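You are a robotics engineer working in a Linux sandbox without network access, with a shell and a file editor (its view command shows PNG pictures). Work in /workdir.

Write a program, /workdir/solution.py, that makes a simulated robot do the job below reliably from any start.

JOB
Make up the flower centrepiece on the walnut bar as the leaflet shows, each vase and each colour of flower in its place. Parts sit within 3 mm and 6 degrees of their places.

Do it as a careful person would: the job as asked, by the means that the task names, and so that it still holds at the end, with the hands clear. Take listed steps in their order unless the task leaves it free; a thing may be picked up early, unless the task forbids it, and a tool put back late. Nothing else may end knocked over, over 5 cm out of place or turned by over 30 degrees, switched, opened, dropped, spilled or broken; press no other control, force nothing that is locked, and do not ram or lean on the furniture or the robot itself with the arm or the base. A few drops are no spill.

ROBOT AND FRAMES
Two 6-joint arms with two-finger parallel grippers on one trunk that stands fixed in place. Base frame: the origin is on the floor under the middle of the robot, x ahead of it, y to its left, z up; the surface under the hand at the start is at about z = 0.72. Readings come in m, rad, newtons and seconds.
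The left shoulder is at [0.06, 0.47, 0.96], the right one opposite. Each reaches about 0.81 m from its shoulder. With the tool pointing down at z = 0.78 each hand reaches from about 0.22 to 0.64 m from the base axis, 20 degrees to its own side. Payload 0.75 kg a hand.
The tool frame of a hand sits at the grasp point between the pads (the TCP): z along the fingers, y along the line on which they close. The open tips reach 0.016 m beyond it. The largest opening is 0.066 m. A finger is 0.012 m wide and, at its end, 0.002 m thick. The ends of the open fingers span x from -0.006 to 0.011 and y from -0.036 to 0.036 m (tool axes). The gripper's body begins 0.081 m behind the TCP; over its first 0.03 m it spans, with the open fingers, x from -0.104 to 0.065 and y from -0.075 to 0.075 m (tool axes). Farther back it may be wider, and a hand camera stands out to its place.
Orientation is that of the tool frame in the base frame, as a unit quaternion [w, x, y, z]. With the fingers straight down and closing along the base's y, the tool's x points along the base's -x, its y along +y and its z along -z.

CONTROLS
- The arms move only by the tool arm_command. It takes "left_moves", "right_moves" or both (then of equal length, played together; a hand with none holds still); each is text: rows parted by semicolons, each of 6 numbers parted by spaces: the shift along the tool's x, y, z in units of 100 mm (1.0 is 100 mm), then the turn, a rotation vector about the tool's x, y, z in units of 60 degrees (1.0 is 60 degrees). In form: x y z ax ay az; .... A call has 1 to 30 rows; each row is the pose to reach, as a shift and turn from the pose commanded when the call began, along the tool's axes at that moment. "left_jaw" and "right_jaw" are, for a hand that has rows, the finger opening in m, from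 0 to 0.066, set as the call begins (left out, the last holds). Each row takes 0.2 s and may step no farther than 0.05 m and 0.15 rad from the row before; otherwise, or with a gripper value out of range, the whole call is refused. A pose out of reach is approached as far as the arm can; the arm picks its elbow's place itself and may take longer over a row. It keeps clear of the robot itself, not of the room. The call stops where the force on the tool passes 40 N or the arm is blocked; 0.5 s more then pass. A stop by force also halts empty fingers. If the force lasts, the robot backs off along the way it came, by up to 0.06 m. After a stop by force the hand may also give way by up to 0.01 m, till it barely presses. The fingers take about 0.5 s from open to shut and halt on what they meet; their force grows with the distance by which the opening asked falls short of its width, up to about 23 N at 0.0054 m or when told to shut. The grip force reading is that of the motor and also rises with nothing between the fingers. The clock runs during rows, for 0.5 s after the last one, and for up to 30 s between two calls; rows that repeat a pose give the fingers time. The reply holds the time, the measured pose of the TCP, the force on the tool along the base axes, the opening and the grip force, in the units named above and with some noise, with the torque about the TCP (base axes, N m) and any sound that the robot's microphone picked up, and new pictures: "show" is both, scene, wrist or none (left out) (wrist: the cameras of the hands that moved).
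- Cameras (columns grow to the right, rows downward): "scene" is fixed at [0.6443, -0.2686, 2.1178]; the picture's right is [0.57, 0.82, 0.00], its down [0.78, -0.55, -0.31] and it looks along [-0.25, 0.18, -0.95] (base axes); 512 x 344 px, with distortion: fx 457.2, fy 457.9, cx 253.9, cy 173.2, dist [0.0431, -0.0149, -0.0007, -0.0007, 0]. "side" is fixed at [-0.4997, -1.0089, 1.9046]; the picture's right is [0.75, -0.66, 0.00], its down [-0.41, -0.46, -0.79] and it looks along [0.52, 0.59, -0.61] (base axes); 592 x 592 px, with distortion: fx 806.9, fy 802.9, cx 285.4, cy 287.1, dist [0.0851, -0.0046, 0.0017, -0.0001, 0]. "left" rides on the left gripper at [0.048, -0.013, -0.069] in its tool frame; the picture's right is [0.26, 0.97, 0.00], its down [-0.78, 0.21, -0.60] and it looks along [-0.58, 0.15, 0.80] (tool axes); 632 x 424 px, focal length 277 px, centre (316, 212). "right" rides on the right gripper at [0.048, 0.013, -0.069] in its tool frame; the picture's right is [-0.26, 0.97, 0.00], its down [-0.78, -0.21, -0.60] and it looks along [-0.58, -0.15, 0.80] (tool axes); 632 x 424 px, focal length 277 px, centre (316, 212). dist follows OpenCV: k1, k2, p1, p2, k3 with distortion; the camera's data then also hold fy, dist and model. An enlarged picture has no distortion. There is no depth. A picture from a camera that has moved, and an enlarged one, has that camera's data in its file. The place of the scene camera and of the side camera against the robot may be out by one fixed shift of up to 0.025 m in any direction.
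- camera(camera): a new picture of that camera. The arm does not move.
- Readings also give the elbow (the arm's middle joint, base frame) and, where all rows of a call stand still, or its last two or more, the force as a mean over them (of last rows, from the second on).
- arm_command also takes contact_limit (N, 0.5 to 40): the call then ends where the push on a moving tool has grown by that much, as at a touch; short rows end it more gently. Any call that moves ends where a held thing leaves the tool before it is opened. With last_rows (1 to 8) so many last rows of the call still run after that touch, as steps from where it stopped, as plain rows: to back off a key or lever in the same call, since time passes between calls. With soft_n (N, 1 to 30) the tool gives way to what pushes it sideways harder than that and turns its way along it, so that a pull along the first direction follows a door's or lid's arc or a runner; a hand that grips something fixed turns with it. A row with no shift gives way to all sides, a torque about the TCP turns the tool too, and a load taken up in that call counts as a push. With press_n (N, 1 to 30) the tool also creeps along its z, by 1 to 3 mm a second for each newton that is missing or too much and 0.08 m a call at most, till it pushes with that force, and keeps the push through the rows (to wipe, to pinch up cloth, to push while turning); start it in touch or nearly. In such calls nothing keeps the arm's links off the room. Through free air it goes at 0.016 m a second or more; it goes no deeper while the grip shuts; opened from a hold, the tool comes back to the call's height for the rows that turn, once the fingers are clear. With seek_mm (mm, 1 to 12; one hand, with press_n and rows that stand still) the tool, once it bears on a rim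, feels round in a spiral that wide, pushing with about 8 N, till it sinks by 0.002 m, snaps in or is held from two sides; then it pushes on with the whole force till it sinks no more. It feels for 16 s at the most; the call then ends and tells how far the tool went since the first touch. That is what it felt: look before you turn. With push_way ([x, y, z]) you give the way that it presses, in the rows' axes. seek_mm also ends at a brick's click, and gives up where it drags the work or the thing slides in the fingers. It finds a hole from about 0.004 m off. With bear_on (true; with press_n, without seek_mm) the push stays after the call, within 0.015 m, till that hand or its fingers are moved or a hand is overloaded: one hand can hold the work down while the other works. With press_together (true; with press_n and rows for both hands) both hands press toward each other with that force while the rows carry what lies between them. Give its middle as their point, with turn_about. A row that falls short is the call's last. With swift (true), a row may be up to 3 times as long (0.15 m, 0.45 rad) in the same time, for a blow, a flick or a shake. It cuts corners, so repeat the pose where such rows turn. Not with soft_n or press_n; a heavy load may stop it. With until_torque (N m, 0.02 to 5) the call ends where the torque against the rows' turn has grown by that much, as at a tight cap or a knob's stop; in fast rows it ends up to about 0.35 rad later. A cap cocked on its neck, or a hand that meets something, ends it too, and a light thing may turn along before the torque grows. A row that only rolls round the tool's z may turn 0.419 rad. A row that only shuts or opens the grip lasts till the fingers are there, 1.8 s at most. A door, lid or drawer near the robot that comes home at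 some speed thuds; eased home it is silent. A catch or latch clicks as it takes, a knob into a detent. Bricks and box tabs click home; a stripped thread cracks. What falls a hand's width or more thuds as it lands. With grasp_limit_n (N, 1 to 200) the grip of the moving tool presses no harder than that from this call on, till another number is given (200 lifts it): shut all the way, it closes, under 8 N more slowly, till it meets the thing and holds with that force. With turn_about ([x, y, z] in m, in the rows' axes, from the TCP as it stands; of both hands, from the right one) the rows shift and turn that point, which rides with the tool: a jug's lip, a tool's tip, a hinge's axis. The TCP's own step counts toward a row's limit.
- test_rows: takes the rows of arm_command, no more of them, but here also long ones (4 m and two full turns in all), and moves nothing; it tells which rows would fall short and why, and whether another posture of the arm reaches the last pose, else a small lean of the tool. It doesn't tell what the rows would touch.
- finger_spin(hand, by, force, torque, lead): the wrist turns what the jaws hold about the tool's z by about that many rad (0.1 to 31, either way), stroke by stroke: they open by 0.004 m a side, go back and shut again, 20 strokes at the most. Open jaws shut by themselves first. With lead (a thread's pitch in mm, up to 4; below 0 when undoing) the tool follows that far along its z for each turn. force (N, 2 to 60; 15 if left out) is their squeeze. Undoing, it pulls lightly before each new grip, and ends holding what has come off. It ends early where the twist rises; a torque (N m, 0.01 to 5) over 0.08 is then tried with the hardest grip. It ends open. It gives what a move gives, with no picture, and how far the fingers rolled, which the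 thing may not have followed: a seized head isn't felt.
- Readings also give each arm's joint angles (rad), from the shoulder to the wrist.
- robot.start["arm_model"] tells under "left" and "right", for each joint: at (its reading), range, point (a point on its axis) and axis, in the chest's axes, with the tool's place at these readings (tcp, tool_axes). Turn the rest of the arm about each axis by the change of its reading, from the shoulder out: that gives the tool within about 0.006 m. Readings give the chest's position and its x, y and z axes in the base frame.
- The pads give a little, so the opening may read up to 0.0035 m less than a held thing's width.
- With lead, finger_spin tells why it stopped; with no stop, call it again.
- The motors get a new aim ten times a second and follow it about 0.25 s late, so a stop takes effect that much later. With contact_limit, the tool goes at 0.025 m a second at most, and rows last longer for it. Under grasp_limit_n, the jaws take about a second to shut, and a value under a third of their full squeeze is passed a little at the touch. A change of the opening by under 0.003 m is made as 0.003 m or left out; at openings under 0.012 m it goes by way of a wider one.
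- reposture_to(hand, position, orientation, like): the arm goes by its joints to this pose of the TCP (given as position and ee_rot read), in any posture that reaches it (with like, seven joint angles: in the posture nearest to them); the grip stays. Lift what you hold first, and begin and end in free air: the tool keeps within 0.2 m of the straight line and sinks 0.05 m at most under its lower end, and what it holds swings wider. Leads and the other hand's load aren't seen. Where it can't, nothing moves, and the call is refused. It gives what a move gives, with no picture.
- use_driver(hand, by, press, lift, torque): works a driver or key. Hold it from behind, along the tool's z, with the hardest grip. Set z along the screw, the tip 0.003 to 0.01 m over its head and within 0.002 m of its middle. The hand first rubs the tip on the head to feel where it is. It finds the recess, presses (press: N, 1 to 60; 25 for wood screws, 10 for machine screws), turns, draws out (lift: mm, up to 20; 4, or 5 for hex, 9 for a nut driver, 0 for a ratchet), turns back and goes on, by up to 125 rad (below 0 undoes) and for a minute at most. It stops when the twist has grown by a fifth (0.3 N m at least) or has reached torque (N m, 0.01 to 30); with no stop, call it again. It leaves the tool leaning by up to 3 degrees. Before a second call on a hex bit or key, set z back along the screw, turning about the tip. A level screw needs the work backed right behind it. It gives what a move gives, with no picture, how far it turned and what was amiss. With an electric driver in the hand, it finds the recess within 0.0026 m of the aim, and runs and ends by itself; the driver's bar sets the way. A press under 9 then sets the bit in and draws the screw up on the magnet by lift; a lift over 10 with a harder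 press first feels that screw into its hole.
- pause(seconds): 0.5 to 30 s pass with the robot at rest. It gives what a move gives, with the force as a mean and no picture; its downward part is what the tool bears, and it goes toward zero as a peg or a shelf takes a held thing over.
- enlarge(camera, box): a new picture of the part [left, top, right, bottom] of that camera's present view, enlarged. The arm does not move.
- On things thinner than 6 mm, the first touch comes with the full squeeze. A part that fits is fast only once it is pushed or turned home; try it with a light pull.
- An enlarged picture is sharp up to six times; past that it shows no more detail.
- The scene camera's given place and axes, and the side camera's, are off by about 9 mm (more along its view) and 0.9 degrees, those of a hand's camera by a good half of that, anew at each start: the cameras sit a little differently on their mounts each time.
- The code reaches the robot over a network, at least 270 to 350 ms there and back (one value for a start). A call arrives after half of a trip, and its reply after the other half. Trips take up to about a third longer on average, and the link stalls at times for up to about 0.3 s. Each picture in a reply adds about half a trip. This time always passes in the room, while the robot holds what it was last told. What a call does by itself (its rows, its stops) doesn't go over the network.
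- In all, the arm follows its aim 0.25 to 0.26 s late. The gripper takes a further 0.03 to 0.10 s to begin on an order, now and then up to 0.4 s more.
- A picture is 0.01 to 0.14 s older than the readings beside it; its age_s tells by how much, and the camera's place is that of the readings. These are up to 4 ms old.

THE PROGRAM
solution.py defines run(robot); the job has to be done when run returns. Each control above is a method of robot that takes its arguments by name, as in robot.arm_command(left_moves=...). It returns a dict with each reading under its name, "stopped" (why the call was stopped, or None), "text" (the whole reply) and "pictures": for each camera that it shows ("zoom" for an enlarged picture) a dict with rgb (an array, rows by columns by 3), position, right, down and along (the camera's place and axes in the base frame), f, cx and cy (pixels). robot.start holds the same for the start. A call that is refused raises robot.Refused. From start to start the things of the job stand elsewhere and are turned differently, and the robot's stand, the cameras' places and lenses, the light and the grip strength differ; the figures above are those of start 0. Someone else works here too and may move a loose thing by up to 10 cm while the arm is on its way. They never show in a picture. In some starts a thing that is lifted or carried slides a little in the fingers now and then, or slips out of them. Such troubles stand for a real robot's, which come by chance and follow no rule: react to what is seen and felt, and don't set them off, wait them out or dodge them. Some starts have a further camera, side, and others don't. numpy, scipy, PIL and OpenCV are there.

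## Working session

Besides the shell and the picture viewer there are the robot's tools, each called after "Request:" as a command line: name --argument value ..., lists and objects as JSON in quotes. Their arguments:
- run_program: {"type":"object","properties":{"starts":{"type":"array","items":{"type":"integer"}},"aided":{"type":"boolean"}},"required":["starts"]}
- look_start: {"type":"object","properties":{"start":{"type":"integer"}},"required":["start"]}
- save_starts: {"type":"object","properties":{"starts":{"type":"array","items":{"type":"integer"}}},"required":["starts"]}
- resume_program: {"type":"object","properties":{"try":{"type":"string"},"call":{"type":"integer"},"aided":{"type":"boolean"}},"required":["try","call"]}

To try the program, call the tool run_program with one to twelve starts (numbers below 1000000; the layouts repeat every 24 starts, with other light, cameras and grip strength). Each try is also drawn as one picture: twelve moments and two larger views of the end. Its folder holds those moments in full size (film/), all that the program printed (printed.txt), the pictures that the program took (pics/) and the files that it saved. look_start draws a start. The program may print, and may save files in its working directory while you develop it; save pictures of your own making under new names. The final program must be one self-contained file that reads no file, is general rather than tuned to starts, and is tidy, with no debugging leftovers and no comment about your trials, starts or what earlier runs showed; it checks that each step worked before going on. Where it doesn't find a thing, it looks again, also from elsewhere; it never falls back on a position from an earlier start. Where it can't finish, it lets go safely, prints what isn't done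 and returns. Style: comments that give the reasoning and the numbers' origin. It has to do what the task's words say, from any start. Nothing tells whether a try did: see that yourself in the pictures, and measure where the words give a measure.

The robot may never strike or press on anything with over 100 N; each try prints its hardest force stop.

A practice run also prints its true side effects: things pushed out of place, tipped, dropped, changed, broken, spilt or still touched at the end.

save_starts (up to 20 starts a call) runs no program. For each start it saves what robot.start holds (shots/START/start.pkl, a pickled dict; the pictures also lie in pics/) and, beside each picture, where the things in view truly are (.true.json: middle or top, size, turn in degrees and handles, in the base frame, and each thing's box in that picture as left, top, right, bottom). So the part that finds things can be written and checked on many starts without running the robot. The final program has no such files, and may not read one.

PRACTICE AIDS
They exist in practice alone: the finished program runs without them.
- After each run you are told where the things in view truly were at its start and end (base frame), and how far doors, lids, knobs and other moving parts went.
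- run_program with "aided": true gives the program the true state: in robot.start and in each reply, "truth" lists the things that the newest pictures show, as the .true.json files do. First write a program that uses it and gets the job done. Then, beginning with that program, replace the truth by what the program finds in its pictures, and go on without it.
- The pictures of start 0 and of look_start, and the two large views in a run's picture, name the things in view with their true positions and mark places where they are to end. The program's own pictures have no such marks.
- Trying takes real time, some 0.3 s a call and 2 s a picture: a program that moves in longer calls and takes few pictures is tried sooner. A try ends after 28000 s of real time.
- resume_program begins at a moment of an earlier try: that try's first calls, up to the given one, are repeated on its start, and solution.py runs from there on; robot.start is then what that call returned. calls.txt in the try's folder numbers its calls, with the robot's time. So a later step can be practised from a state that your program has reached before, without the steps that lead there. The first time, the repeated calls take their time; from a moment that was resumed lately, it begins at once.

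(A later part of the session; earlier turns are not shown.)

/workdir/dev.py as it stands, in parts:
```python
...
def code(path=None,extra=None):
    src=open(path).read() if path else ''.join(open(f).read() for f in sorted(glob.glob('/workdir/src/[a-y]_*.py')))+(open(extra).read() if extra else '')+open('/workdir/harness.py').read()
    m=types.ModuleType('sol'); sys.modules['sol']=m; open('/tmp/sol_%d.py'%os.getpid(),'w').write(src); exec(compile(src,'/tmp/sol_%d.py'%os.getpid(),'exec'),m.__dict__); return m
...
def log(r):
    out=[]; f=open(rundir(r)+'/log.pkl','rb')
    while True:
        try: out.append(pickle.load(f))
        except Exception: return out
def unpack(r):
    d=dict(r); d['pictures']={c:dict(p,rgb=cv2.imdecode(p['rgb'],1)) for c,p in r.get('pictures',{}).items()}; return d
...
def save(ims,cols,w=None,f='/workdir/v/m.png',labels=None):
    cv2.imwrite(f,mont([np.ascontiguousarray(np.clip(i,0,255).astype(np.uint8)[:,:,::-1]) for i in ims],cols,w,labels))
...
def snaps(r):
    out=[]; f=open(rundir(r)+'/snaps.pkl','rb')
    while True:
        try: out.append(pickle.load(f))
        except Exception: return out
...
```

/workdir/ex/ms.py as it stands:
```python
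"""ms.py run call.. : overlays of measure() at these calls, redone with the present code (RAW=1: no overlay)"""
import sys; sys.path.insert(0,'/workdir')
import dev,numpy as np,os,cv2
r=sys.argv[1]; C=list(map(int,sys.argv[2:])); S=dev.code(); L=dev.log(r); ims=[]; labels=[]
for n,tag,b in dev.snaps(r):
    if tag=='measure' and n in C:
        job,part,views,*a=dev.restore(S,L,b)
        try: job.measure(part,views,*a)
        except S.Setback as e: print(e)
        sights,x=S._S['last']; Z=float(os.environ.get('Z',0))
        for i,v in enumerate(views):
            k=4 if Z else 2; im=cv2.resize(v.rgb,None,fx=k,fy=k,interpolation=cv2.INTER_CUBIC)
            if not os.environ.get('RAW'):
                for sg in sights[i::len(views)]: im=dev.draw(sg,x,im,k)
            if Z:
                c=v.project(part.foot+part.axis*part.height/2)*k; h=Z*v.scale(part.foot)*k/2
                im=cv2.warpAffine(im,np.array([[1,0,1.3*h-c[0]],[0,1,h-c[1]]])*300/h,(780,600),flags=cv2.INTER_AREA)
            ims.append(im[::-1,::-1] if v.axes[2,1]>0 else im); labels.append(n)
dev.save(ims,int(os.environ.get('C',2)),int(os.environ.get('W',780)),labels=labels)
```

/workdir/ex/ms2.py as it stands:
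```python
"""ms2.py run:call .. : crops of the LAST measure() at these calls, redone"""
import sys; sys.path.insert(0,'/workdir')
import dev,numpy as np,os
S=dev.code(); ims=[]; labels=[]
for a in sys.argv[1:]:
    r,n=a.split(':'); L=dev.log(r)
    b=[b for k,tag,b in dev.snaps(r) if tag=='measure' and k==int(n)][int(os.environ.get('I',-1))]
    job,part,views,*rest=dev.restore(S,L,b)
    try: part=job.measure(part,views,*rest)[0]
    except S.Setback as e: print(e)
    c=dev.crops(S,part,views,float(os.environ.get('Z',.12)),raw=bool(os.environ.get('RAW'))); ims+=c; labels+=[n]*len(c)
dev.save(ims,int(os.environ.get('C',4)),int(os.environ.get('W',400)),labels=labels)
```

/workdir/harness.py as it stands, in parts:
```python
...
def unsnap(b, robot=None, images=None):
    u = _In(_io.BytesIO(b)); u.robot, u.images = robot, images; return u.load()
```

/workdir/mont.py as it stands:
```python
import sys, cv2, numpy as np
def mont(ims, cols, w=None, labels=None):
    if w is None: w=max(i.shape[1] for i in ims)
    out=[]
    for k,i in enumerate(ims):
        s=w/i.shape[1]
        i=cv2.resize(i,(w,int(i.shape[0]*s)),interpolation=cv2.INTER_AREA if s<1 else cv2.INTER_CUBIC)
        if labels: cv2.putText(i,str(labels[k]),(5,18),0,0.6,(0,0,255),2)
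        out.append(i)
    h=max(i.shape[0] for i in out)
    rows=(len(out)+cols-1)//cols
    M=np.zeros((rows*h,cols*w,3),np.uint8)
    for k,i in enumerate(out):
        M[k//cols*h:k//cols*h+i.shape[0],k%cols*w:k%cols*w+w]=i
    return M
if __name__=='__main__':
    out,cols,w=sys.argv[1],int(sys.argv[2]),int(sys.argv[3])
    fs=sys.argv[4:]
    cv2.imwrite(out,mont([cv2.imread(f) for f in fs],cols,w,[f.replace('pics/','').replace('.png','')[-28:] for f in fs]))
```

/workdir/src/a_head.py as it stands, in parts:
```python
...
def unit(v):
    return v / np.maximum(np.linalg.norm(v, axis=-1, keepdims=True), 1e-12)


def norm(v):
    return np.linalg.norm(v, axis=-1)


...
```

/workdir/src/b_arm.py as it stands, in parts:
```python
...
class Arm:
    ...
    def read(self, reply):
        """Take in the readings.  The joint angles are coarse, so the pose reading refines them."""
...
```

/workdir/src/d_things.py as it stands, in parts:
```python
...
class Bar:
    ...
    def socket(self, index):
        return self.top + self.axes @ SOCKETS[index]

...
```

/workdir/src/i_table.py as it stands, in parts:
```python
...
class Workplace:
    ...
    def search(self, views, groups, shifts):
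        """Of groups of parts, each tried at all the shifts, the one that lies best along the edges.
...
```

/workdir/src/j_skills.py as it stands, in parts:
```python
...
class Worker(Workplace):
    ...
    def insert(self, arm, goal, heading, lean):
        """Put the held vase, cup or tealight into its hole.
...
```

```bash
cd /workdir && grep -B2 "bar is not where" runs/025_start3[567]/notes.txt | grep measure | cut -c1-170 | awk 'NR%2==1'; python3 ex/ms.py 025_start37 650 | cut -c1-10; cp v/m.png v/a.png; python3 ex/ms.py 025_start36 880 | cut -c1-10; cp v/m.png v/b.png; python3 mont.py v/m.png 1 1560 v/a.png v/b.png
```

```text
runs/025_start35/notes.txt-[317 701s] measure short [[47, 54], [40, 58], [5, 7], [73, 76]] [ 0.7  0.1  1.2  9.8 -8.4 -2.5 -4.3  0.3]
runs/025_start35/notes.txt-[333 751s] measure short [[40, 54], [22, 58], [0, 0], [67, 72]] [-0.1 -0.2  0.4 15.7  6.3  1.8  0.7 -3.7]
runs/025_start36/notes.txt-[880 1898s] measure tealight [[54, 59], [42, 50], [33, 44], [15, 31], [14, 56], [23, 110]] [ -0.2   0.4  -0.5 -17.9 -14.6  -0.7   0.1   0.7]
runs/025_start36/notes.txt-[916 1986s] measure tealight [[57, 59], [40, 53], [29, 45], [14, 41], [25, 58], [31, 110]] [ -0.6  -0.2  -0.5 -15.    7.8   1.8  -0.3   3.6]
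runs/025_start36/notes.txt-[1001 2170s] measure flower [[91, 103], [110, 112], [0, 2], [0, 0], [0, 0], [17, 62]] [ 0.4  0.1  0.3 -2.1  0.   2.  -0.1 -0.7]
runs/025_start36/notes.txt-[1035 2243s] measure flower [[94, 104], [111, 111], [0, 3], [2, 2], [0, 0], [21, 68]] [  1.3  -0.8   0.4 -12.9  13.6   1.5   0.   -0.4]
runs/025_start37/notes.txt-[662 1459s] measure tealight [[59, 61], [39, 44], [19, 20], [2, 22], [19, 68], [19, 107]] [-1.9 -0.1  0.8 -9.6  3.7  1.5 -0.4  0.6]
runs/025_start37/notes.txt-[686 1535s] measure tealight [[61, 61], [39, 40], [19, 21], [18, 28], [15, 66], [15, 99]] [-2.  -0.1  0.4 -7.6 -3.4 -0.5 -0.5  0.3]
runs/025_start37/notes.txt-[717 1612s] measure tealight [[61, 61], [32, 40], [19, 25], [18, 28], [18, 66], [22, 104]] [-1.9  0.1  0.3 -8.2 -4.1  0.6 -0.5 -1.3]
runs/025_start37/notes.txt-[743 1691s] measure tealight [[61, 61], [30, 47], [18, 24], [14, 33], [19, 65], [21, 110]] [-2.1  0.1  0.2 -8.8 -6.9  0.1 -1.1  0.5]
[0 0s] mea
the bar is
[0 0s] mea
the bar is
```

View /workdir/v/m.png

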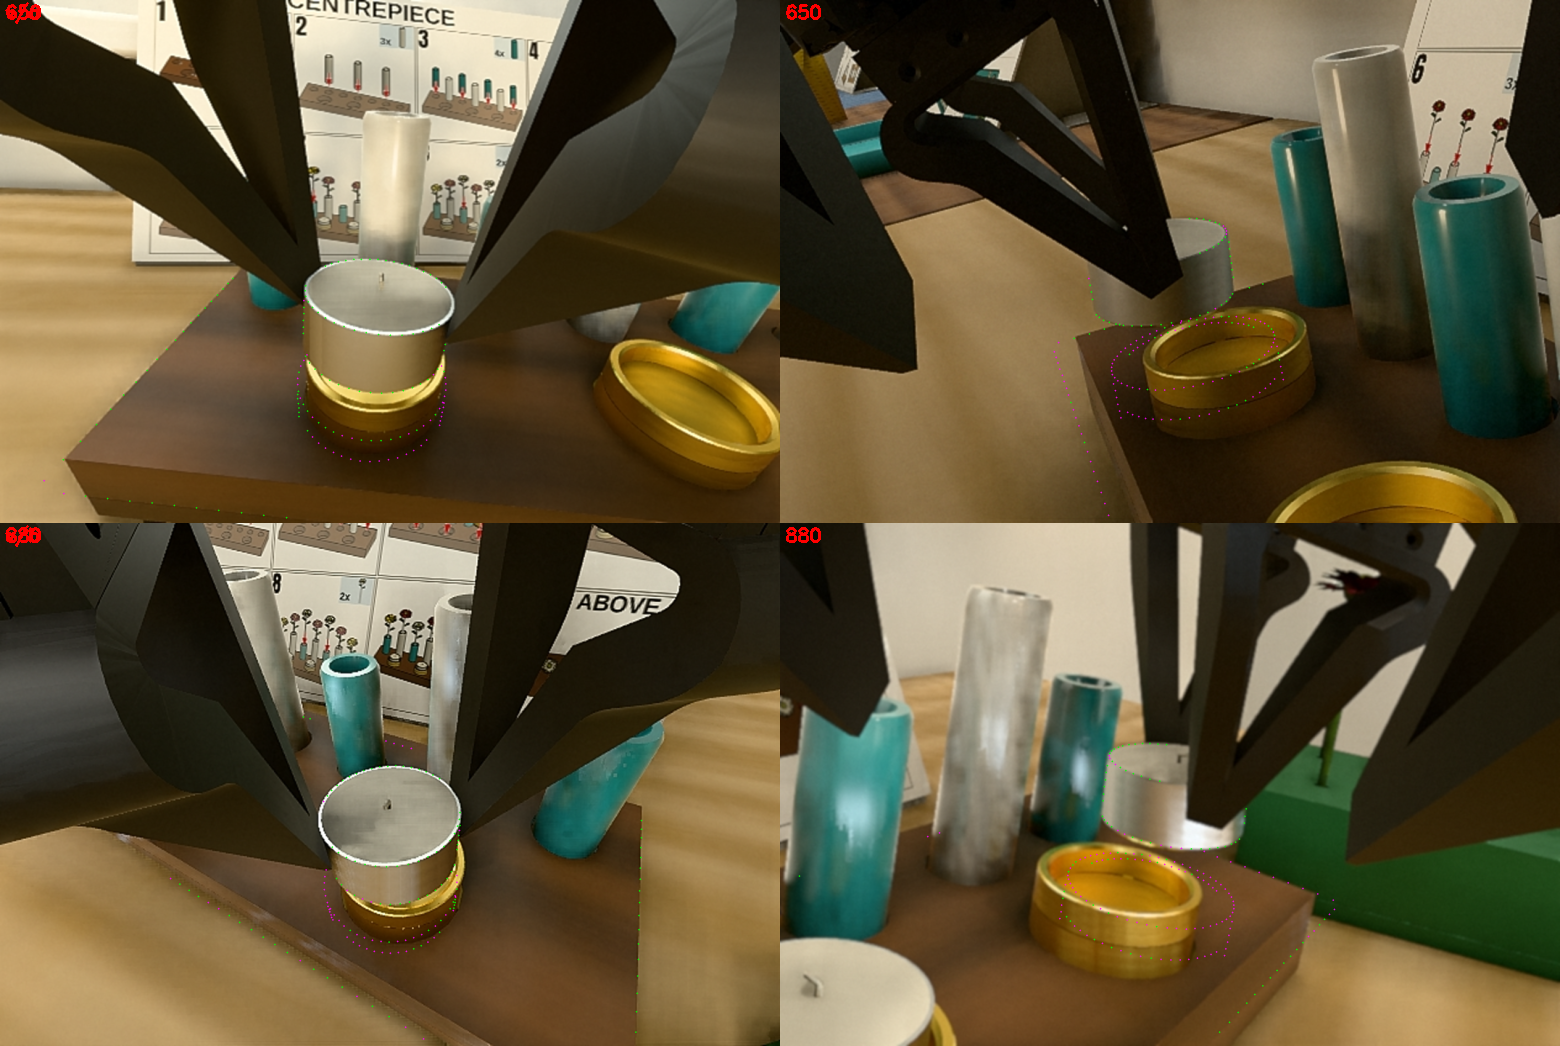

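```bash
cd /workdir && cat > ex/bar.py <<'E'
import sys; sys.path.insert(0,'/workdir')
import dev,numpy as np,glob
S=dev.code()
for d in sorted(glob.glob('/workdir/runs/%s*'%sys.argv[1])):
    r=d.split('/')[-1]; o=[]; b0=None; last=np.zeros(3)
    for k,tag,b in dev.snaps(r):
        J=S.unsnap(b)[0]; b0=b0 or J.bar
        e=np.r_[((J.bar.top-b0.top)@b0.axes)[:2],.15*(J.bar.place[2]-b0.place[2])]*1000
        if abs(e-last).max()>2: o.append('%d%s:%s'%(k,tag[0],','.join('%.0f'%x for x in e))); last=e
    print(r[9:],' '.join(o))
E
python3 ex/bar.py 025; grep find_bar runs/025_start37/notes.txt | cut -c1-70 | tail -14
```

```text
24 297m:-2,-1,1 297a:-0,2,1 388m:0,-0,-0 821m:-3,-0,0 831m:-6,-1,-0 854a:0,0,-0 1302m:3,0,1 1324a:0,0,-0 1386m:2,-1,1 1402m:0,0,1 1555m:0,-1,-1 1745a:-1,1,1
26 
27 816m:-2,3,-1 827a:-0,0,-0 1236a:-0,-2,2 1274m:1,-1,-0 1624m:-1,1,0 1648m:1,0,-0
28 
29 841m:2,-0,-1 928m:-0,-0,-1
30 785m:-2,0,-0
31 1337m:2,2,-1 1337m:1,-0,-1 1353m:-1,1,-1 1376m:2,1,-1 1388m:4,1,-1 1407m:7,1,-1 1437a:0,1,-1 1481m:1,3,-1 1511m:-1,1,-0 1678m:2,2,-0 1686m:-1,0,-1
32 1493m:2,0,0 1497m:0,0,0 1586m:-2,1,-1 1605m:0,1,-0
34 
35 313m:-2,2,-1 317m:-6,4,-1 317m:-2,2,-1 325a:-0,0,-0 423m:2,1,-1 427m:-1,0,-0 468m:0,-3,-2 496m:2,-3,-3 500m:0,-2,-3 1062m:-1,0,-4 1089m:-1,-1,-2 1121m:1,-3,-2 1148m:-1,0,-4 1153m:1,0,-4 1165m:1,-2,-2 1181m:-2,-1,-2 1186m:0,-2,-2 1224m:-1,1,-4 1271a:-0,-2,-2
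36 324m:1,3,-1 334m:-0,-0,-1 340m:1,2,-1 481m:1,-1,-0 491m:-1,1,-0 735a:0,-7,-1 755m:-0,-4,-1 766m:0,-0,-0 783a:0,-6,-2 801m:1,-1,-1 829a:0,-7,-0 938m:1,-2,-0 948m:-0,0,-0 959a:0,-7,-0 995a:1,-3,-0 1012a:0,-7,-0 1056m:1,-3,-0 1060m:1,-1,-1
37 597a:-1,-3,4 616m:0,-1,1 634a:-0,-9,-0
[431 928s] find_bar 281 287 [0.1 0.2 1.1]
[466 1012s] find_bar 281 287 [0.1 0.2 1.1]
[515 1110s] find_bar 248 252 [-0.4  0.4  0.5]
[556 1199s] find_bar 206 212 [-0.5  0.   0.2]
[594 1292s] find_bar 111 170 [-2.6  1.5 25.8]
[631 1374s] find_bar 107 128 [-8.3  2.6  0. ]
[653 1436s] find_bar 110 133 [0.1 0.  0. ]
[665 1473s] find_bar 110 133 [0. 0. 0.]
[677 1512s] find_bar 112 133 [0.  0.  0.1]
[689 1547s] find_bar 108 133 [ 0.   0.1 -0.3]
[701 1584s] find_bar 109 133 [ 0.   0.1 -0.1]
[720 1626s] find_bar 110 133 [ 0.   0.1 -0.1]
[733 1665s] find_bar 110 133 [ 0.   0.  -0.1]
[747 1707s] find_bar 108 133 [ 0.   0.1 -0.2]
```

```bash
cd /workdir && Z=.16 W=395 python3 ex/ms2.py 025_start32:1601 025_start32:1707 025_start32:1819 025_start31:1313 025_start24:1418 025_start27:1528 | cut -c1-170
```

```text
[0 0s] measure flower [[48, 64], [12, 28], [53, 61], [21, 24], [112, 126], [107, 127]] [  0.4   0.7  -1.5  54.2 -95.   -0.    0.2  -0.6]
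[0 0s] measure flower [[25, 25], [19, 25], [52, 58], [21, 24], [111, 126], [113, 125]] [  0.5   0.7  -0.   12.6 -71.7  -0.1  -0.3  -0.7]
[0 0s] measure flower [[21, 41], [41, 46], [17, 18], [35, 37], [74, 77], [120, 127]] [  1.8  -2.    0.9 -19.4  48.6  -0.4  -0.   -0.2]
[0 0s] measure flower [[63, 68], [2, 6], [49, 59], [25, 25], [112, 127], [97, 127]] [ 2.3 -1.6 -1.1  2.8 -0.8 -0.3  0.2 -0. ]
[0 0s] measure flower [[36, 44], [9, 12], [9, 10], [58, 66], [106, 117], [116, 126]] [  1.2   0.8  -0.9 -15.4 -46.9  -0.2   0.   -2. ]
[0 0s] measure flower [[58, 66], [0, 0], [38, 48], [14, 17], [80, 96], [5, 11]] [ 0.3 -0.1 -0.   8.7 -9.1  0.1 -0.1 -1.9]
```

View /workdir/v/m.png

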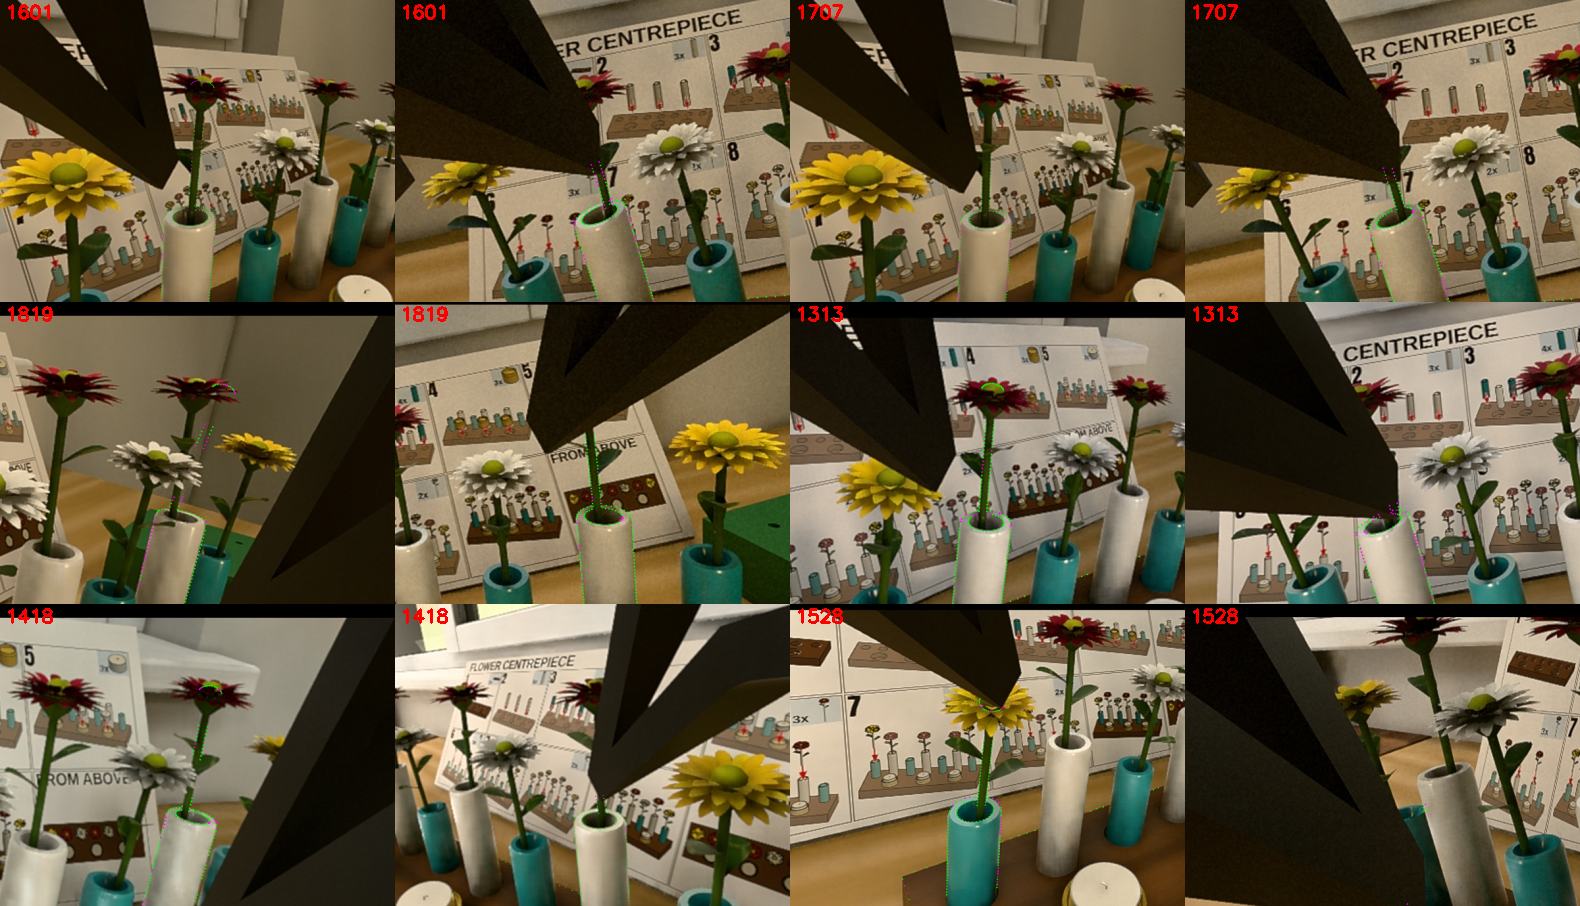

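```bash
cd /workdir && cat > ex/fl.py <<'E'
import glob,re,sys,math
rows=[]
for d in sorted(glob.glob('/workdir/runs/%s*'%sys.argv[1])):
    t=open(d+'/notes.txt').read().splitlines()
    for i,l in enumerate(t):
        if 'inserted flower' in l:
            tk=[x for x in t[:i] if '] take ' in x or 'hand over' in x][-1]; g=re.search(r"\('(\w)\w+', ([\d.]+), (\d+)\)",tk)
            lo=[j for j in range(i) if '] lowered' in t[j]][-1]; ms=re.search(r'\[\[.*\]\]',t[lo-1])[0].replace(' ','')
            e=[x for x in t[i:] if 'END flower' in x]
            if not e: continue
            v=[float(f) for f in re.findall(r'-?\d+\.\d*',e[0].split('flower')[1])]
            f=lambda s:re.sub(r'\s+',' ',s).replace('[ ','[').replace(' ]',']')
            rows.append((float(g[2]),int(g[3]),'%s %s %s%s/%s fl%s %s %s => %.1f %s'%(d[-2:],t[lo].split()[0][1:],g[1],g[2],g[3],l.split()[4],ms[1:ms.index('],[',ms.index('],[')+1)+1],f(t[i-1].split('home')[1]),math.hypot(v[3],v[4]),v[:2]+v[3:5])))
for r in sorted(rows): print(r[2])
E
python3 ex/fl.py 025
```

```text
24 1973 l0.126/0 fl0 [62,76],[40,43]  [-0.2 -2.6 1.1] [-0.3 -1.3] => 2.7 [4.8, -10.0, -2.4, 1.2]
27 1139 r0.126/0 fl6 [65,82],[49,54]  [0.5 -2.2 1.2] [0. -1.3] => 7.2 [-2.9, -0.3, 7.2, -0.2]
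29 1042 r0.126/0 fl5 [44,76],[33,46]  [0.2 1.2 0.9] [0.3 2.1] => 8.3 [-1.5, 5.2, -6.0, -5.7]
32 1294 r0.126/0 fl6 [60,80],[37,44]  [0.3 -1. 0.6] [-0.2 -1.5] => 5.1 [0.9, 3.5, 0.2, -5.1]
24 1004 r0.126/20 fl5 [57,66],[37,45]  [-0.2 0.9 1.1] [-0.5 2.3] => 2.7 [0.1, 1.6, -0.7, 2.6]
24 1114 r0.126/20 fl6 [81,92],[36,44]  [0.1 -0.9 0.9] [-0.4 -2.1] => 3.9 [0.2, -0.2, 0.9, -3.8]
24 1555 r0.126/20 fl5 [71,92],[42,43]  [0.1 1.6 0.9] [-0.2 2.2] => 4.1 [0.5, 0.4, -1.0, 4.0]
24 1916 l0.126/20 fl0 [81,90],[47,51]  [0.5 -2.6 1.6] [0.4 -1.1] => 1.6 [1.3, -2.4, 0.8, -1.4]
27 1090 r0.126/20 fl6 [59,68],[43,52]  [0.3 -0.8 1.4] [-0.2 -2.2] => 9.9 [2.3, 8.9, 2.5, -9.6]
27 1355 r0.126/20 fl5 [58,68],[37,50]  [0.3 2. 0.9] [-0.2 1.9] => 3.9 [1.1, 1.8, -3.5, 1.7]
27 1420 l0.126/20 fl0 [78,92],[44,47]  [-0.2 -0.7 1.2] [-0.4 -1.5] => 2.9 [0.0, -2.1, -2.4, -1.7]
27 1506 l0.126/20 fl0 [82,92],[41,46]  [-0.2 -1. 0.5] [0.2 -2.] => 3.4 [-0.8, -1.1, 1.6, -3.0]
27 1596 l0.126/20 fl0 [77,92],[41,44]  [0.8 -1.5 1.] [0.8 -1.1] => 2.1 [2.4, -1.1, 0.2, -2.1]
27 942 r0.126/20 fl5 [54,68],[40,46]  [0.8 1.2 1.] [-0.4 2.] => 8.6 [4.6, -0.2, -8.4, 2.0]
29 993 r0.126/20 fl5 [74,92],[41,49]  [-0.5 2.6 0.7] [-0.3 1.3] => 8.5 [-3.6, -1.1, 7.6, 3.8]
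31 1084 r0.126/20 fl6 [78,92],[43,51]  [0.1 -1.3 0.7] [-0.3 -1.2] => 8.3 [-7.0, -3.1, 7.6, -3.4]
32 1243 r0.126/20 fl6 [63,70],[32,45]  [-0. -1.6 1.] [0.1 -1.6] => 4.9 [-0.8, 0.4, 4.1, -2.7]
32 1969 r0.126/20 fl5 [56,70],[37,41]  [-0.3 1.3 0.9] [-0.1 2.2] => 8.3 [-3.2, -2.2, 7.2, 4.1]
32 936 r0.126/20 fl5 [58,70],[41,48]  [-0.2 1.3 1.] [0.1 2.9] => 6.9 [-2.5, -2.8, 1.2, 6.8]
24 783 r0.126/35 fl3 [60,74],[52,52]  [-0.3 1.8 0.8] [-0.2 1.8] => 1.5 [0.3, 2.8, 0.7, 1.3]
27 1176 r0.126/35 fl6 [65,74],[54,64]  [0.5 -1.6 1.3] [-0. -1.6] => 3.1 [0.6, -0.9, 0.1, -3.1]
27 856 r0.126/35 fl3 [60,72],[52,54]  [-0.2 2.3 1.4] [-0.2 1.6] => 1.8 [0.1, 2.5, -0.3, 1.8]
27 981 r0.126/35 fl5 [64,74],[38,47]  [0.7 1.9 0.5] [-0.4 2.] => 2.5 [0.7, 1.9, -0.6, 2.4]
29 836 r0.126/35 fl3 [56,72],[41,46]  [2.6 -1.8 2.2] [-1.7 3.1] => 7.7 [3.0, -2.7, -3.5, 6.9]
29 955 l0.126/35 fl1 [62,74],[47,49]  [-1.1 1.3 0.5] [-0.5 2.] => 4.3 [0.4, 0.2, -2.1, 3.7]
31 1132 r0.126/35 fl6 [69,74],[35,48]  [-0.8 -1.4 1.1] [0.1 -1.3] => 7.5 [-4.2, -0.1, 6.8, -3.2]
31 986 r0.126/35 fl5 [63,74],[40,47]  [0.8 2.2 1.4] [0. 2.] => 2.5 [0.7, 1.6, 0.1, 2.5]
32 1057 r0.126/35 fl5 [61,72],[34,49]  [2.9 0. 2.1] [-1.2 2.2] => 8.8 [3.9, -2.8, -5.7, 6.7]
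32 1337 r0.126/35 fl6 [69,74],[33,46]  [0.6 -1.1 1.1] [0.1 -1.8] => 3.9 [0.5, -0.1, 0.5, -3.9]
32 1532 l0.126/35 fl1 [66,72],[43,47]  [0.3 0.9 1.6] [0.2 2.5] => 3.4 [0.3, 0.8, 0.5, 3.4]
32 1684 l0.126/35 fl1 [65,74],[45,51]  [0.9 1.7 0.3] [0.1 1.7] => 3.8 [0.9, 0.3, 0.5, 3.8]
32 1780 l0.126/35 fl1 [68,72],[47,51]  [1.1 1.5 1.1] [0.4 2.] => 2.6 [1.1, 1.6, 0.4, 2.6]
32 1883 l0.126/35 fl1 [62,72],[44,47]  [-0.3 0.8 1.1] [-0.2 1.6] => 4.0 [-0.3, 0.5, 2.1, 3.4]
32 2030 r0.126/35 fl5 [65,74],[42,47]  [-0. 1.8 0.5] [-0. 2.] => 8.2 [-3.8, 1.4, 8.2, -0.8]
32 761 r0.126/35 fl3 [53,74],[45,49]  [0.8 1.5 1.7] [1. 1.7] => 8.5 [4.5, -1.5, -7.1, 4.7]
32 893 l0.126/35 fl1 [57,74],[45,46]  [-0.1 1.4 1.4] [-0.5 1.8] => 4.2 [1.4, 0.6, -2.2, 3.6]
36 1060 r0.126/35 fl3 [63,74],[51,55]  [0.6 2.5 0.4] [1. 1.6] => 1.9 [0.7, 2.3, 0.8, 1.7]
24 831 l0.126/50 fl3 [43,46],[36,54]  [0.1 1.9 1.3] [0.1 1.7] => 8.0 [4.0, -4.3, 0.2, 8.0]
24 884 r0.126/50 fl3 [54,56],[42,49]  [-0.9 1.4 1.2] [-0.1 1.9] => 3.5 [0.2, 0.9, 0.8, 3.4]
27 899 r0.126/50 fl1 [55,56],[39,48]  [-0. 2. 1.5] [-0.2 2.] => 2.9 [0.3, 1.5, -0.8, 2.8]
29 871 l0.126/50 fl3 [47,50],[57,60]  [-0.1 1.1 0.7] [-0.6 2.1] => 2.7 [-1.3, 1.5, -0.7, 2.6]
31 1047 l0.126/50 fl0 [45,53],[41,46]  [-0.8 -1.8 0.7] [-0.2 -1.2] => 4.1 [0.1, -0.2, -0.7, -4.0]
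31 1178 r0.126/50 fl6 [48,49],[48,62]  [-0.1 -2. 1.3] [0.7 -0.8] => 2.9 [0.8, -0.8, 2.2, -1.9]
31 878 r0.126/50 fl3 [42,50],[52,55]  [-1.1 1.5 1.] [-0.6 2.] => 2.6 [-0.5, 1.6, -0.6, 2.5]
31 945 l0.126/50 fl1 [40,50],[22,23]  [-1.1 1.8 0.5] [0.3 1.7] => 3.7 [-0.9, 0.7, 0.9, 3.6]
32 1115 r0.126/50 fl5 [48,53],[35,49]  [-0.1 1.6 0.5] [-0.2 2.1] => 3.1 [-0.3, 1.0, -0.5, 3.1]
32 1579 l0.126/50 fl0 [43,52],[55,57]  [-0.5 -1.5 1.6] [0.3 -1.3] => 3.7 [-1.3, -0.3, -0.4, -3.7]
32 2077 r0.126/50 fl5 [33,35],[51,59]  [-0.4 1.5 1.] [-0.3 2.1] => 2.5 [-0.9, 1.2, -0.2, 2.5]
32 824 l0.126/50 fl3 [49,53],[40,47]  [0.8 1.8 1.2] [0.3 1.9] => 3.1 [0.8, 1.1, -0.3, 3.1]
24 1069 l0.126/62 fl0 [26,42],[74,74]  [-1.2 -1.6 0.6] [0. -1.3] => 4.0 [-0.9, -1.4, 3.0, -2.7]
24 1714 l0.126/62 fl0 [34,43],[56,69]  [1.5 -1.7 2.5] [-0.8 -1.6] => 8.0 [-3.1, -2.0, 7.5, 2.9]
24 949 l0.126/62 fl1 [33,42],[43,45]  [-0.3 1.3 1.6] [0. 1.8] => 3.8 [-1.0, 0.2, -0.2, 3.8]
27 1044 l0.126/62 fl0 [34,47],[62,71]  [0.9 -1.4 1.5] [0.2 -1.5] => 3.1 [0.5, -0.9, -0.3, -3.1]
31 1527 l0.126/62 fl1 [33,42],[33,36]  [0.1 1.9 0.7] [-0.1 1.5] => 5.0 [0.2, -0.3, -0.5, 5.0]
32 1189 l0.126/62 fl0 [33,48],[69,72]  [0.5 -2.6 0.5] [0.1 -1.3] => 2.3 [-0.1, -2.5, 1.7, -1.5]
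24 1208 r0.126/72 fl2 [41,50],[46,59]  [-0.3 -0.5 4.1] [0.2 -2.6] => 4.0 [-0.8, -0.6, 0.2, -4.0]
24 1265 r0.126/72 fl4 [36,41],[41,46]  [0.1 -0.8 0.6] [-0.2 -2.3] => 5.2 [-1.6, 0.5, 1.6, -4.9]
24 1371 r0.126/72 fl4 [43,46],[40,51]  [-0.2 -1.2 1.1] [0.1 -2.3] => 3.8 [-1.0, -0.1, -0.1, -3.8]
24 1854 l0.126/72 fl0 [32,39],[51,66]  [1.8 -2.8 2.7] [-0.5 -1.3] => 8.1 [-3.5, -4.4, 7.9, 1.6]
27 1223 r0.126/72 fl2 [36,42],[44,49]  [-0.8 -1.3 0.6] [-0.2 -1.6] => 4.1 [-0.8, -0.3, 1.7, -3.7]
27 1265 r0.126/72 fl4 [30,42],[28,38]  [-0.2 -1. 1.1] [0.6 -1.6] => 3.5 [-0.1, -1.0, 0.8, -3.4]
31 1247 l0.126/72 fl2 [44,46],[52,53]  [0.5 -2.1 0.8] [-0.3 -2.] => 2.7 [0.4, -2.1, -0.6, -2.6]
31 1291 r0.126/72 fl4 [33,37],[46,52]  [-0.5 -1. 1.] [-0.4 -2.] => 4.0 [-1.3, -0.2, -0.7, -3.9]
31 1623 l0.126/72 fl1 [28,39],[29,34]  [-0.5 2.2 1.4] [0. 0.9] => 3.8 [0.5, 0.3, -0.5, 3.8]
32 1405 l0.126/72 fl2 [32,44],[35,40]  [-0. -1. 0.9] [-0. -1.3] => 4.0 [0.4, -0.5, -0.7, -3.9]
32 1443 r0.126/72 fl4 [28,43],[48,51]  [-0.3 -2. 1.6] [-0.1 -1.5] => 2.3 [-0.4, -1.7, 0.0, -2.3]
24 1307 r0.126/80 fl4 [36,45],[44,47]  [-0.4 -2.2 0.4] [-0.5 -1.2] => 8.5 [0.8, 0.6, -6.5, -5.5]
```

```bash
cd /workdir && cat > ex/fl2.py <<'E'
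import sys; sys.path.insert(0,'/workdir')
import glob,re,math,dev,numpy as np
S=dev.code(); rows=[]
for d in sorted(glob.glob('/workdir/runs/%s*'%sys.argv[1])):
    t=open(d+'/notes.txt').read().splitlines(); L=None
    for i,l in enumerate(t):
        if 'inserted flower' in l:
            L=L or dev.log(d.split('/')[-1]); n=int(l.split()[0][1:]); idx=int(l.split()[4])
            tk=[x for x in t[:i] if '] take ' in x or 'hand over' in x][-1]; g=re.search(r"\('(\w+)', ([\d.]+), (\d+)\)",tk)
            b=[x for x in L[0][2]['truth'] if 'bar' in x['name']][0]; B=S.Bar(*b['centre'][:2],np.radians(b['yaw'])); s=B.socket(idx)
            w,x,y,z=L[n+1][2][g[1]+'_ee_rot']; A=S.Rotation.from_quat([x,y,z,w]).as_matrix(); Y=S.unit(A[:,1]*[1,1,0]); H=np.cross(Y,S.UP)
            o=[]; c0=None
            for k in (n,n+1,n+2,n+3):
                f=[x for x in L[k][2].get('truth',[]) if 'chrys' in x['name'] and S.norm((np.array(x['centre'])-s)[:2])<.015]
                if f: c=np.array(f[0]['centre']); c0=c if c0 is None else c0; o.append('%d(%2.0f,%2.0f)'%(f[0]['tilt'],(c-c0)@H*1000,(c-c0)@Y*1000))
                else: o.append('   -    ')
            lean=B.axes[:,1]*(1 if idx%2 else -1)
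            rows.append((int(g[3]),'%s %4d %s/%s fl%d lean.Y %4.1f %s'%(d[-2:],n,g[1][0],g[3],idx,lean@Y,' '.join(o))))
for r in sorted(rows): print(r[1])
E
python3 ex/fl2.py 025 | awk '{ if ($0 ~ / [5-9]\(/ || NR%4==0) print }'
```

```text
27 1140 r/0 fl6 lean.Y  1.0 1( 0, 0) 3(-0, 2) 8(-3,-3) 8(-3,-3)
32 1296 r/0 fl6 lean.Y  1.0 1( 0, 0) 3(-1, 2) 3(-1, 2) 3(-1, 2)
24 1558 r/20 fl5 lean.Y -0.9 3( 0, 0) 5( 0,-2) 5( 1,-1) 5( 1,-1)
24 1917 l/20 fl0 lean.Y -0.9 1( 0, 0) 1( 1, 0) 1( 1, 0) 1( 1, 0)
27  943 r/20 fl5 lean.Y -0.4 2( 0, 0) 5( 1, 2) 8( 1, 5) 8( 1, 5)
27 1095 r/20 fl6 lean.Y  0.9 2( 0, 0) 8(-4, 1) 9(-4, 1) 9(-4, 1)
27 1423 l/20 fl0 lean.Y -0.9 2( 0, 0) 3(-2,-1) 3(-2, 0) 3(-2, 0)
29  999 r/20 fl5 lean.Y -0.7 1( 0, 0) 5( 1, 1) 9(-5,-3) 9(-5,-3)
31 1096 r/20 fl6 lean.Y  0.9 1( 0, 0) 5(-4,-1) 9(-4,-1) 9(-4,-1)
32  947 r/20 fl5 lean.Y -0.8 3( 0, 0) 7( 1, 1) 7( 1, 1) 7( 1, 1)
32 1251 r/20 fl6 lean.Y  0.9 2( 0, 0) 4(-2, 1) 5(-4,-2) 5(-4,-2)
32 1980 r/20 fl5 lean.Y -1.0 2( 0, 0) 9(-7, 1) 9(-7, 1) 9(-7, 1)
24  785 r/35 fl3 lean.Y -0.6 2( 0, 0) 2( 0,-1) 2( 0,-1) 2( 0,-1)
29  836 r/35 fl3 lean.Y -0.8 4( 0, 0) 8( 4,-2) 8( 4,-2) 8( 4,-2)
31 1137 r/35 fl6 lean.Y  0.9 1( 0, 0) 5(-4,-1) 8(-4,-1) 8(-4,-1)
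32  776 r/35 fl3 lean.Y -0.9 2( 0, 0) 8( 7, 3) 8( 7, 3) 8( 7, 3)
32 1057 r/35 fl5 lean.Y -0.9 2( 0, 0) 8( 5,-0) 8( 5,-0) 8( 5,-0)
32 1536 l/35 fl1 lean.Y  0.9 2( 0, 0) 3( 1, 1) 3( 1, 1) 3( 1, 1)
32 2031 r/35 fl5 lean.Y -0.9 2( 0, 0) 9(-7, 1) 9(-7, 1) 9(-7, 1)
24  838 l/50 fl3 lean.Y  0.6 2( 0, 0) 9( 3,-4) 9( 3,-4) 9( 3,-4)
27  908 r/50 fl1 lean.Y -0.4 2( 0, 0) 3( 1, 0) 3( 1, 0) 3( 1, 0)
31 1050 l/50 fl0 lean.Y -0.8 1( 0, 0) 4(-1,-2) 4(-1,-1) 4(-1,-1)
32 1581 l/50 fl0 lean.Y -0.9 2( 0, 0) 3(-0,-1) 4(-1,-2) 4(-1,-2)
24 1730 l/62 fl0 lean.Y -1.0 1( 0, 0) 8( 6, 7) 8( 6, 7) 8( 6, 7)
31 1533 l/62 fl1 lean.Y  0.1 2( 0, 0) 5( 2, 0) 5( 2, 0) 5( 2, 0)
24 1208 r/72 fl2 lean.Y  0.0 2( 0, 0) 4(-1,-1) 4(-1,-1) 4(-1,-1)
24 1265 r/72 fl4 lean.Y -0.0 2( 0, 0) 5(-1,-2) 5(-1,-2) 5(-1,-2)
24 1870 l/72 fl0 lean.Y -1.0 2( 0, 0) 8( 4, 6) 8( 4, 4) 8( 4, 4)
27 1225 r/72 fl2 lean.Y -0.0 2( 0, 0) 3(-1, 0) 4(-1,-3) 4(-1,-3)
31 1638 l/72 fl1 lean.Y  0.1 1( 0, 0) 4( 2,-0) 4( 2,-0) 4( 2,-0)
24 1309 r/80 fl4 lean.Y -0.0 1( 0, 0) 4(-3, 2) 8(-2, 6) 8(-2, 6)
```

```bash
cd /workdir && sed -n '/^\[10[1-4][0-9] /p' runs/025_start29/notes.txt | grep -v " way " | cut -c1-190; Z=.19 W=395 python3 ex/ms2.py 025_start29:1027 025_start29:1037 025_start29:1042 025_start32:1929 025_start32:1941 025_start24:1954 >/dev/null
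```

```text
[1011 2210s] measure flower [[75, 86]] [-1.6 -0.3  0.  26.5 23.6]
[1011 2210s] locate [ 2.  -6.6 -1.1] 0.8721
[1011 2210s] take flower ('right', 0.126, 0) 36.0000 1.0996
[1013 2218s] measure flower [[50, 50], [65, 84]] [-0.7 -0.  -0.8  2.3  2.1]
[1013 2218s] locate [  3.3 -11.   -1. ] 0.8582
[1020 2228s] shut [-1.6 -0.6 -1.1] 0.0384
[1021 2232s] === plan flower red 5 held 1.0991 direct 1.0990 relay 0
[1022 2236s] watch left 0.8151 0.2600 [-192.3085   28.    ]
[1027 2246s] measure flower [[50, 138], [100, 113], [75, 76], [0, 0], [127, 127], [49, 58]] [  0.7   0.8   2.5 -29.6 -23.7   0.2   1.3   1.6]
[1027 2246s] measure flower [[65, 138], [91, 113], [75, 76], [0, 0], [127, 127], [48, 58]] [ -0.5   0.3   2.6  -9.3 -17.8  -0.    0.1   0.5]
[1027 2246s] measure flower [[51, 138], [99, 113], [75, 76], [0, 0], [127, 127], [50, 58]] [-0.5  0.1  1.6 -9.5 -9.8  0.   0.   0.2]
[1027 2246s] REPLAN
[1027 2246s] === plan flower red 5 held 1.0990 direct 1.0993 relay 0
[1028 2255s] watch left 0.7849 0.2600 [-192.2165   28.    ]
[1033 2262s] measure flower [[60, 138], [81, 115], [67, 67], [0, 0], [127, 127], [49, 60]] [ 0.1 -1.1 -0.2 -3.9 14.5 -0.3 -0.3 -0.3]
[1033 2262s] measure flower [[59, 138], [81, 115], [67, 67], [0, 0], [126, 126], [50, 60]] [ 0.2 -0.2 -0.1 -7.7 -2.3 -0.  -0.1 -0.1]
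[1033 2262s] measure flower [[51, 138], [81, 115], [68, 68], [0, 0], [126, 126], [50, 60]] [ 0.7 -0.4 -1.  -3.4 12.6 -0.   0.   0. ]
[1033 2262s] insert flower 5 right 0 [0.64 0.67 0.81 0.1  1.67 0.02]
[1037 2271s] measure flower [[55, 138], [83, 115], [65, 65], [0, 0], [128, 128], [57, 70]] [-0.1 -0.3  0.6 -0.1  2.4  0.1  0.  -0.2]
[1037 2271s] measure flower [[56, 138], [81, 114], [65, 65], [0, 0], [128, 128], [57, 70]] [ 0.1 -0.2  0.4 -2.1  0.4  0.   0.  -0.1]
[1037 2271s] measure flower [[54, 138], [80, 114], [65, 65], [0, 0], [128, 128], [57, 70]] [-0.2 -0.3 -0.4 -0.9  3.2 -0.  -0.   0. ]
[1042 2283s] measure flower [[44, 76], [34, 47], [54, 54], [0, 1], [100, 100], [68, 78]] [ 0.9  0.8 -1.3  1.3 -8.9 -0.2 -0.  -0.3]
[1042 2283s] measure flower [[43, 76], [34, 47], [54, 54], [0, 1], [101, 101], [69, 78]] [ 0.1  0.8 -1.3 15.  -9.2  0.  -0.  -0.1]
[1042 2283s] measure flower [[44, 76], [33, 46], [54, 54], [0, 1], [100, 101], [69, 78]] [-0.3  0.1 -2.1 20.3  4.8  0.   0.   0. ]
[1042 2283s] lowered [-0.4 -0.1  2.5] [0.2 2. ]
[1044 2288s] home [0.2 1.2 0.9] [0.3 2.1]
[1044 2288s] inserted flower 5 0
[1049 2295s] measure flower [[38, 60], [26, 64], [62, 62], [0, 1], [62, 62], [66, 77]] [  0.1   1.3   1.3 -16.7 -31.2  -0.7  -0.6   0.2]
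[1049 2295s] END flower 5 [-1.5  5.2  1.9] [-6.  -5.7] 0.5161
[1049 2295s] watch left 0.8046 0.2100 [ 7.3562 28.    ]
```

View /workdir/v/m.png

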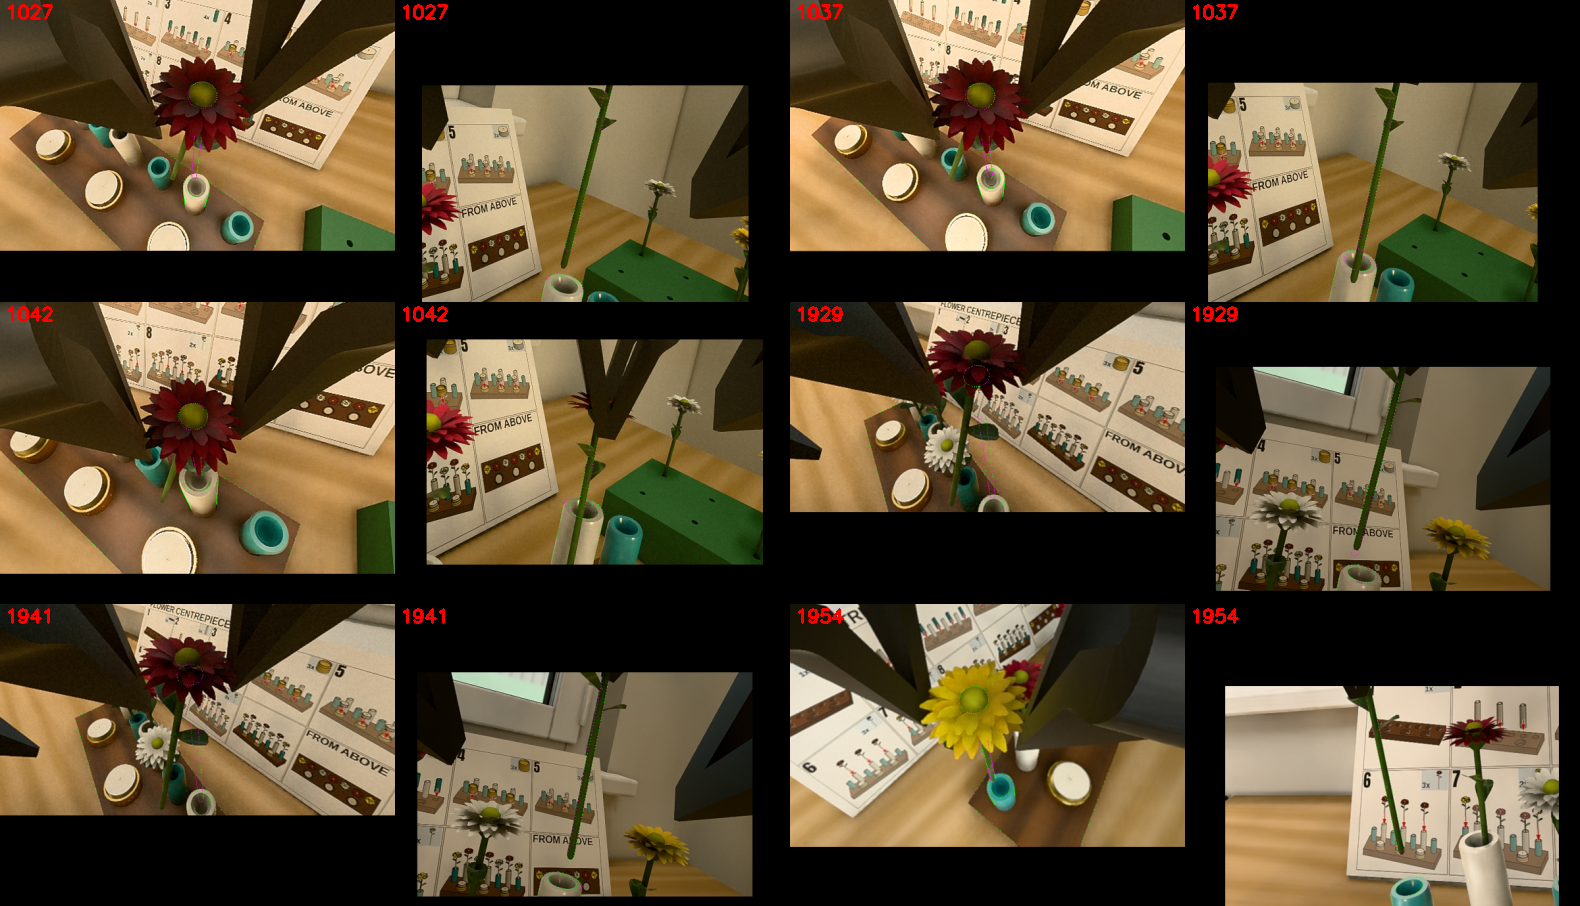

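```bash
cd /workdir && grep -n "survey\|take \|plan\|shut" runs/025_start28/notes.txt | cut -c1-170 | sed -n '14,32p'; python3 - <<'E'
import dev,numpy as np,cv2
L=dev.log('025_start28'); last=None
for i,(n,k,r) in enumerate(L):
    t=[(x['centre'],x['tilt']) for x in r.get('truth',[]) if 'short' in x['name'] and x['centre'][0]<.47 and .15<x['centre'][1]<.3]
    if t and t!=last: print(i,n,t,[l for l in r['text'].splitlines() if 'sound' in l.lower() or 'thud' in l]); last=t
ims=[dev.unpack(L[i][2])['pictures'] for i in range(352,360) if L[i][2].get('pictures')]
dev.save([list(p.values())[0]['rgb'] for p in ims][:6],3,520)
E
```

```text
108:[193 385s] === plan tall None 5 free 1.0256 direct 0 relay 1.0256
113:[195 403s] take tall ('left', 0.088, 15) -24.0000 1.0995
117:[202 417s] shut [ 0.2 -0.2  0.8] 0.0253
118:[203 418s] === plan tall None 5 held 1.0256 direct 0 relay 1.0256
127:[226 469s] survey True 18 {'tall': 1, 'white': 2, 'short': 2, 'red': 3, 'yellow': 2, 'tealight': 3, 'cup': 3}
128:[226 469s] === plan tall None 5 free 1.0256 direct 1.0256 relay 0
133:[228 486s] take tall ('right', 0.088, 30) 104.0000 1.0499
137:[234 499s] shut [-0.6 -2.4  0.5] 0.0250
138:[235 501s] === plan tall None 5 held 1.0256 direct 1.0265 relay 0
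156:[266 558s] survey True 18 {'short': 2, 'white': 2, 'red': 3, 'yellow': 2, 'tealight': 3, 'cup': 3}
157:[266 558s] === plan short None 0 free 0.9706 direct 0.9706 relay 0
162:[268 574s] take short ('left', 0.062, 30) -56.0000 1.0493
166:[277 592s] shut [1.6 0.  0.4] 0.0251
167:[278 594s] === plan short None 0 held 0.9706 direct 0.9742 relay 0
190:[312 656s] survey True 18 {'white': 2, 'short': 1, 'red': 3, 'yellow': 2, 'tealight': 3, 'cup': 3}
191:[312 656s] === plan short None 2 free 0.5338 direct 0.5338 relay 0
196:[314 673s] take short ('left', 0.066, 68) -132.0000 0.6592
200:[322 696s] shut [ 0.3 -1.4  1.1] 0.0243
201:[323 697s] === plan short None 2 held 0.5338 direct 0.5234 relay 0
0 start [([0.459, 0.296, 0.757], 0)] []
279 arm_command [([0.459, 0.296, 0.757], 0), ([0.433, 0.221, 0.733], 90)] []
280 arm_command [([0.459, 0.296, 0.757], 0), ([0.434, 0.219, 0.733], 91)] []
```

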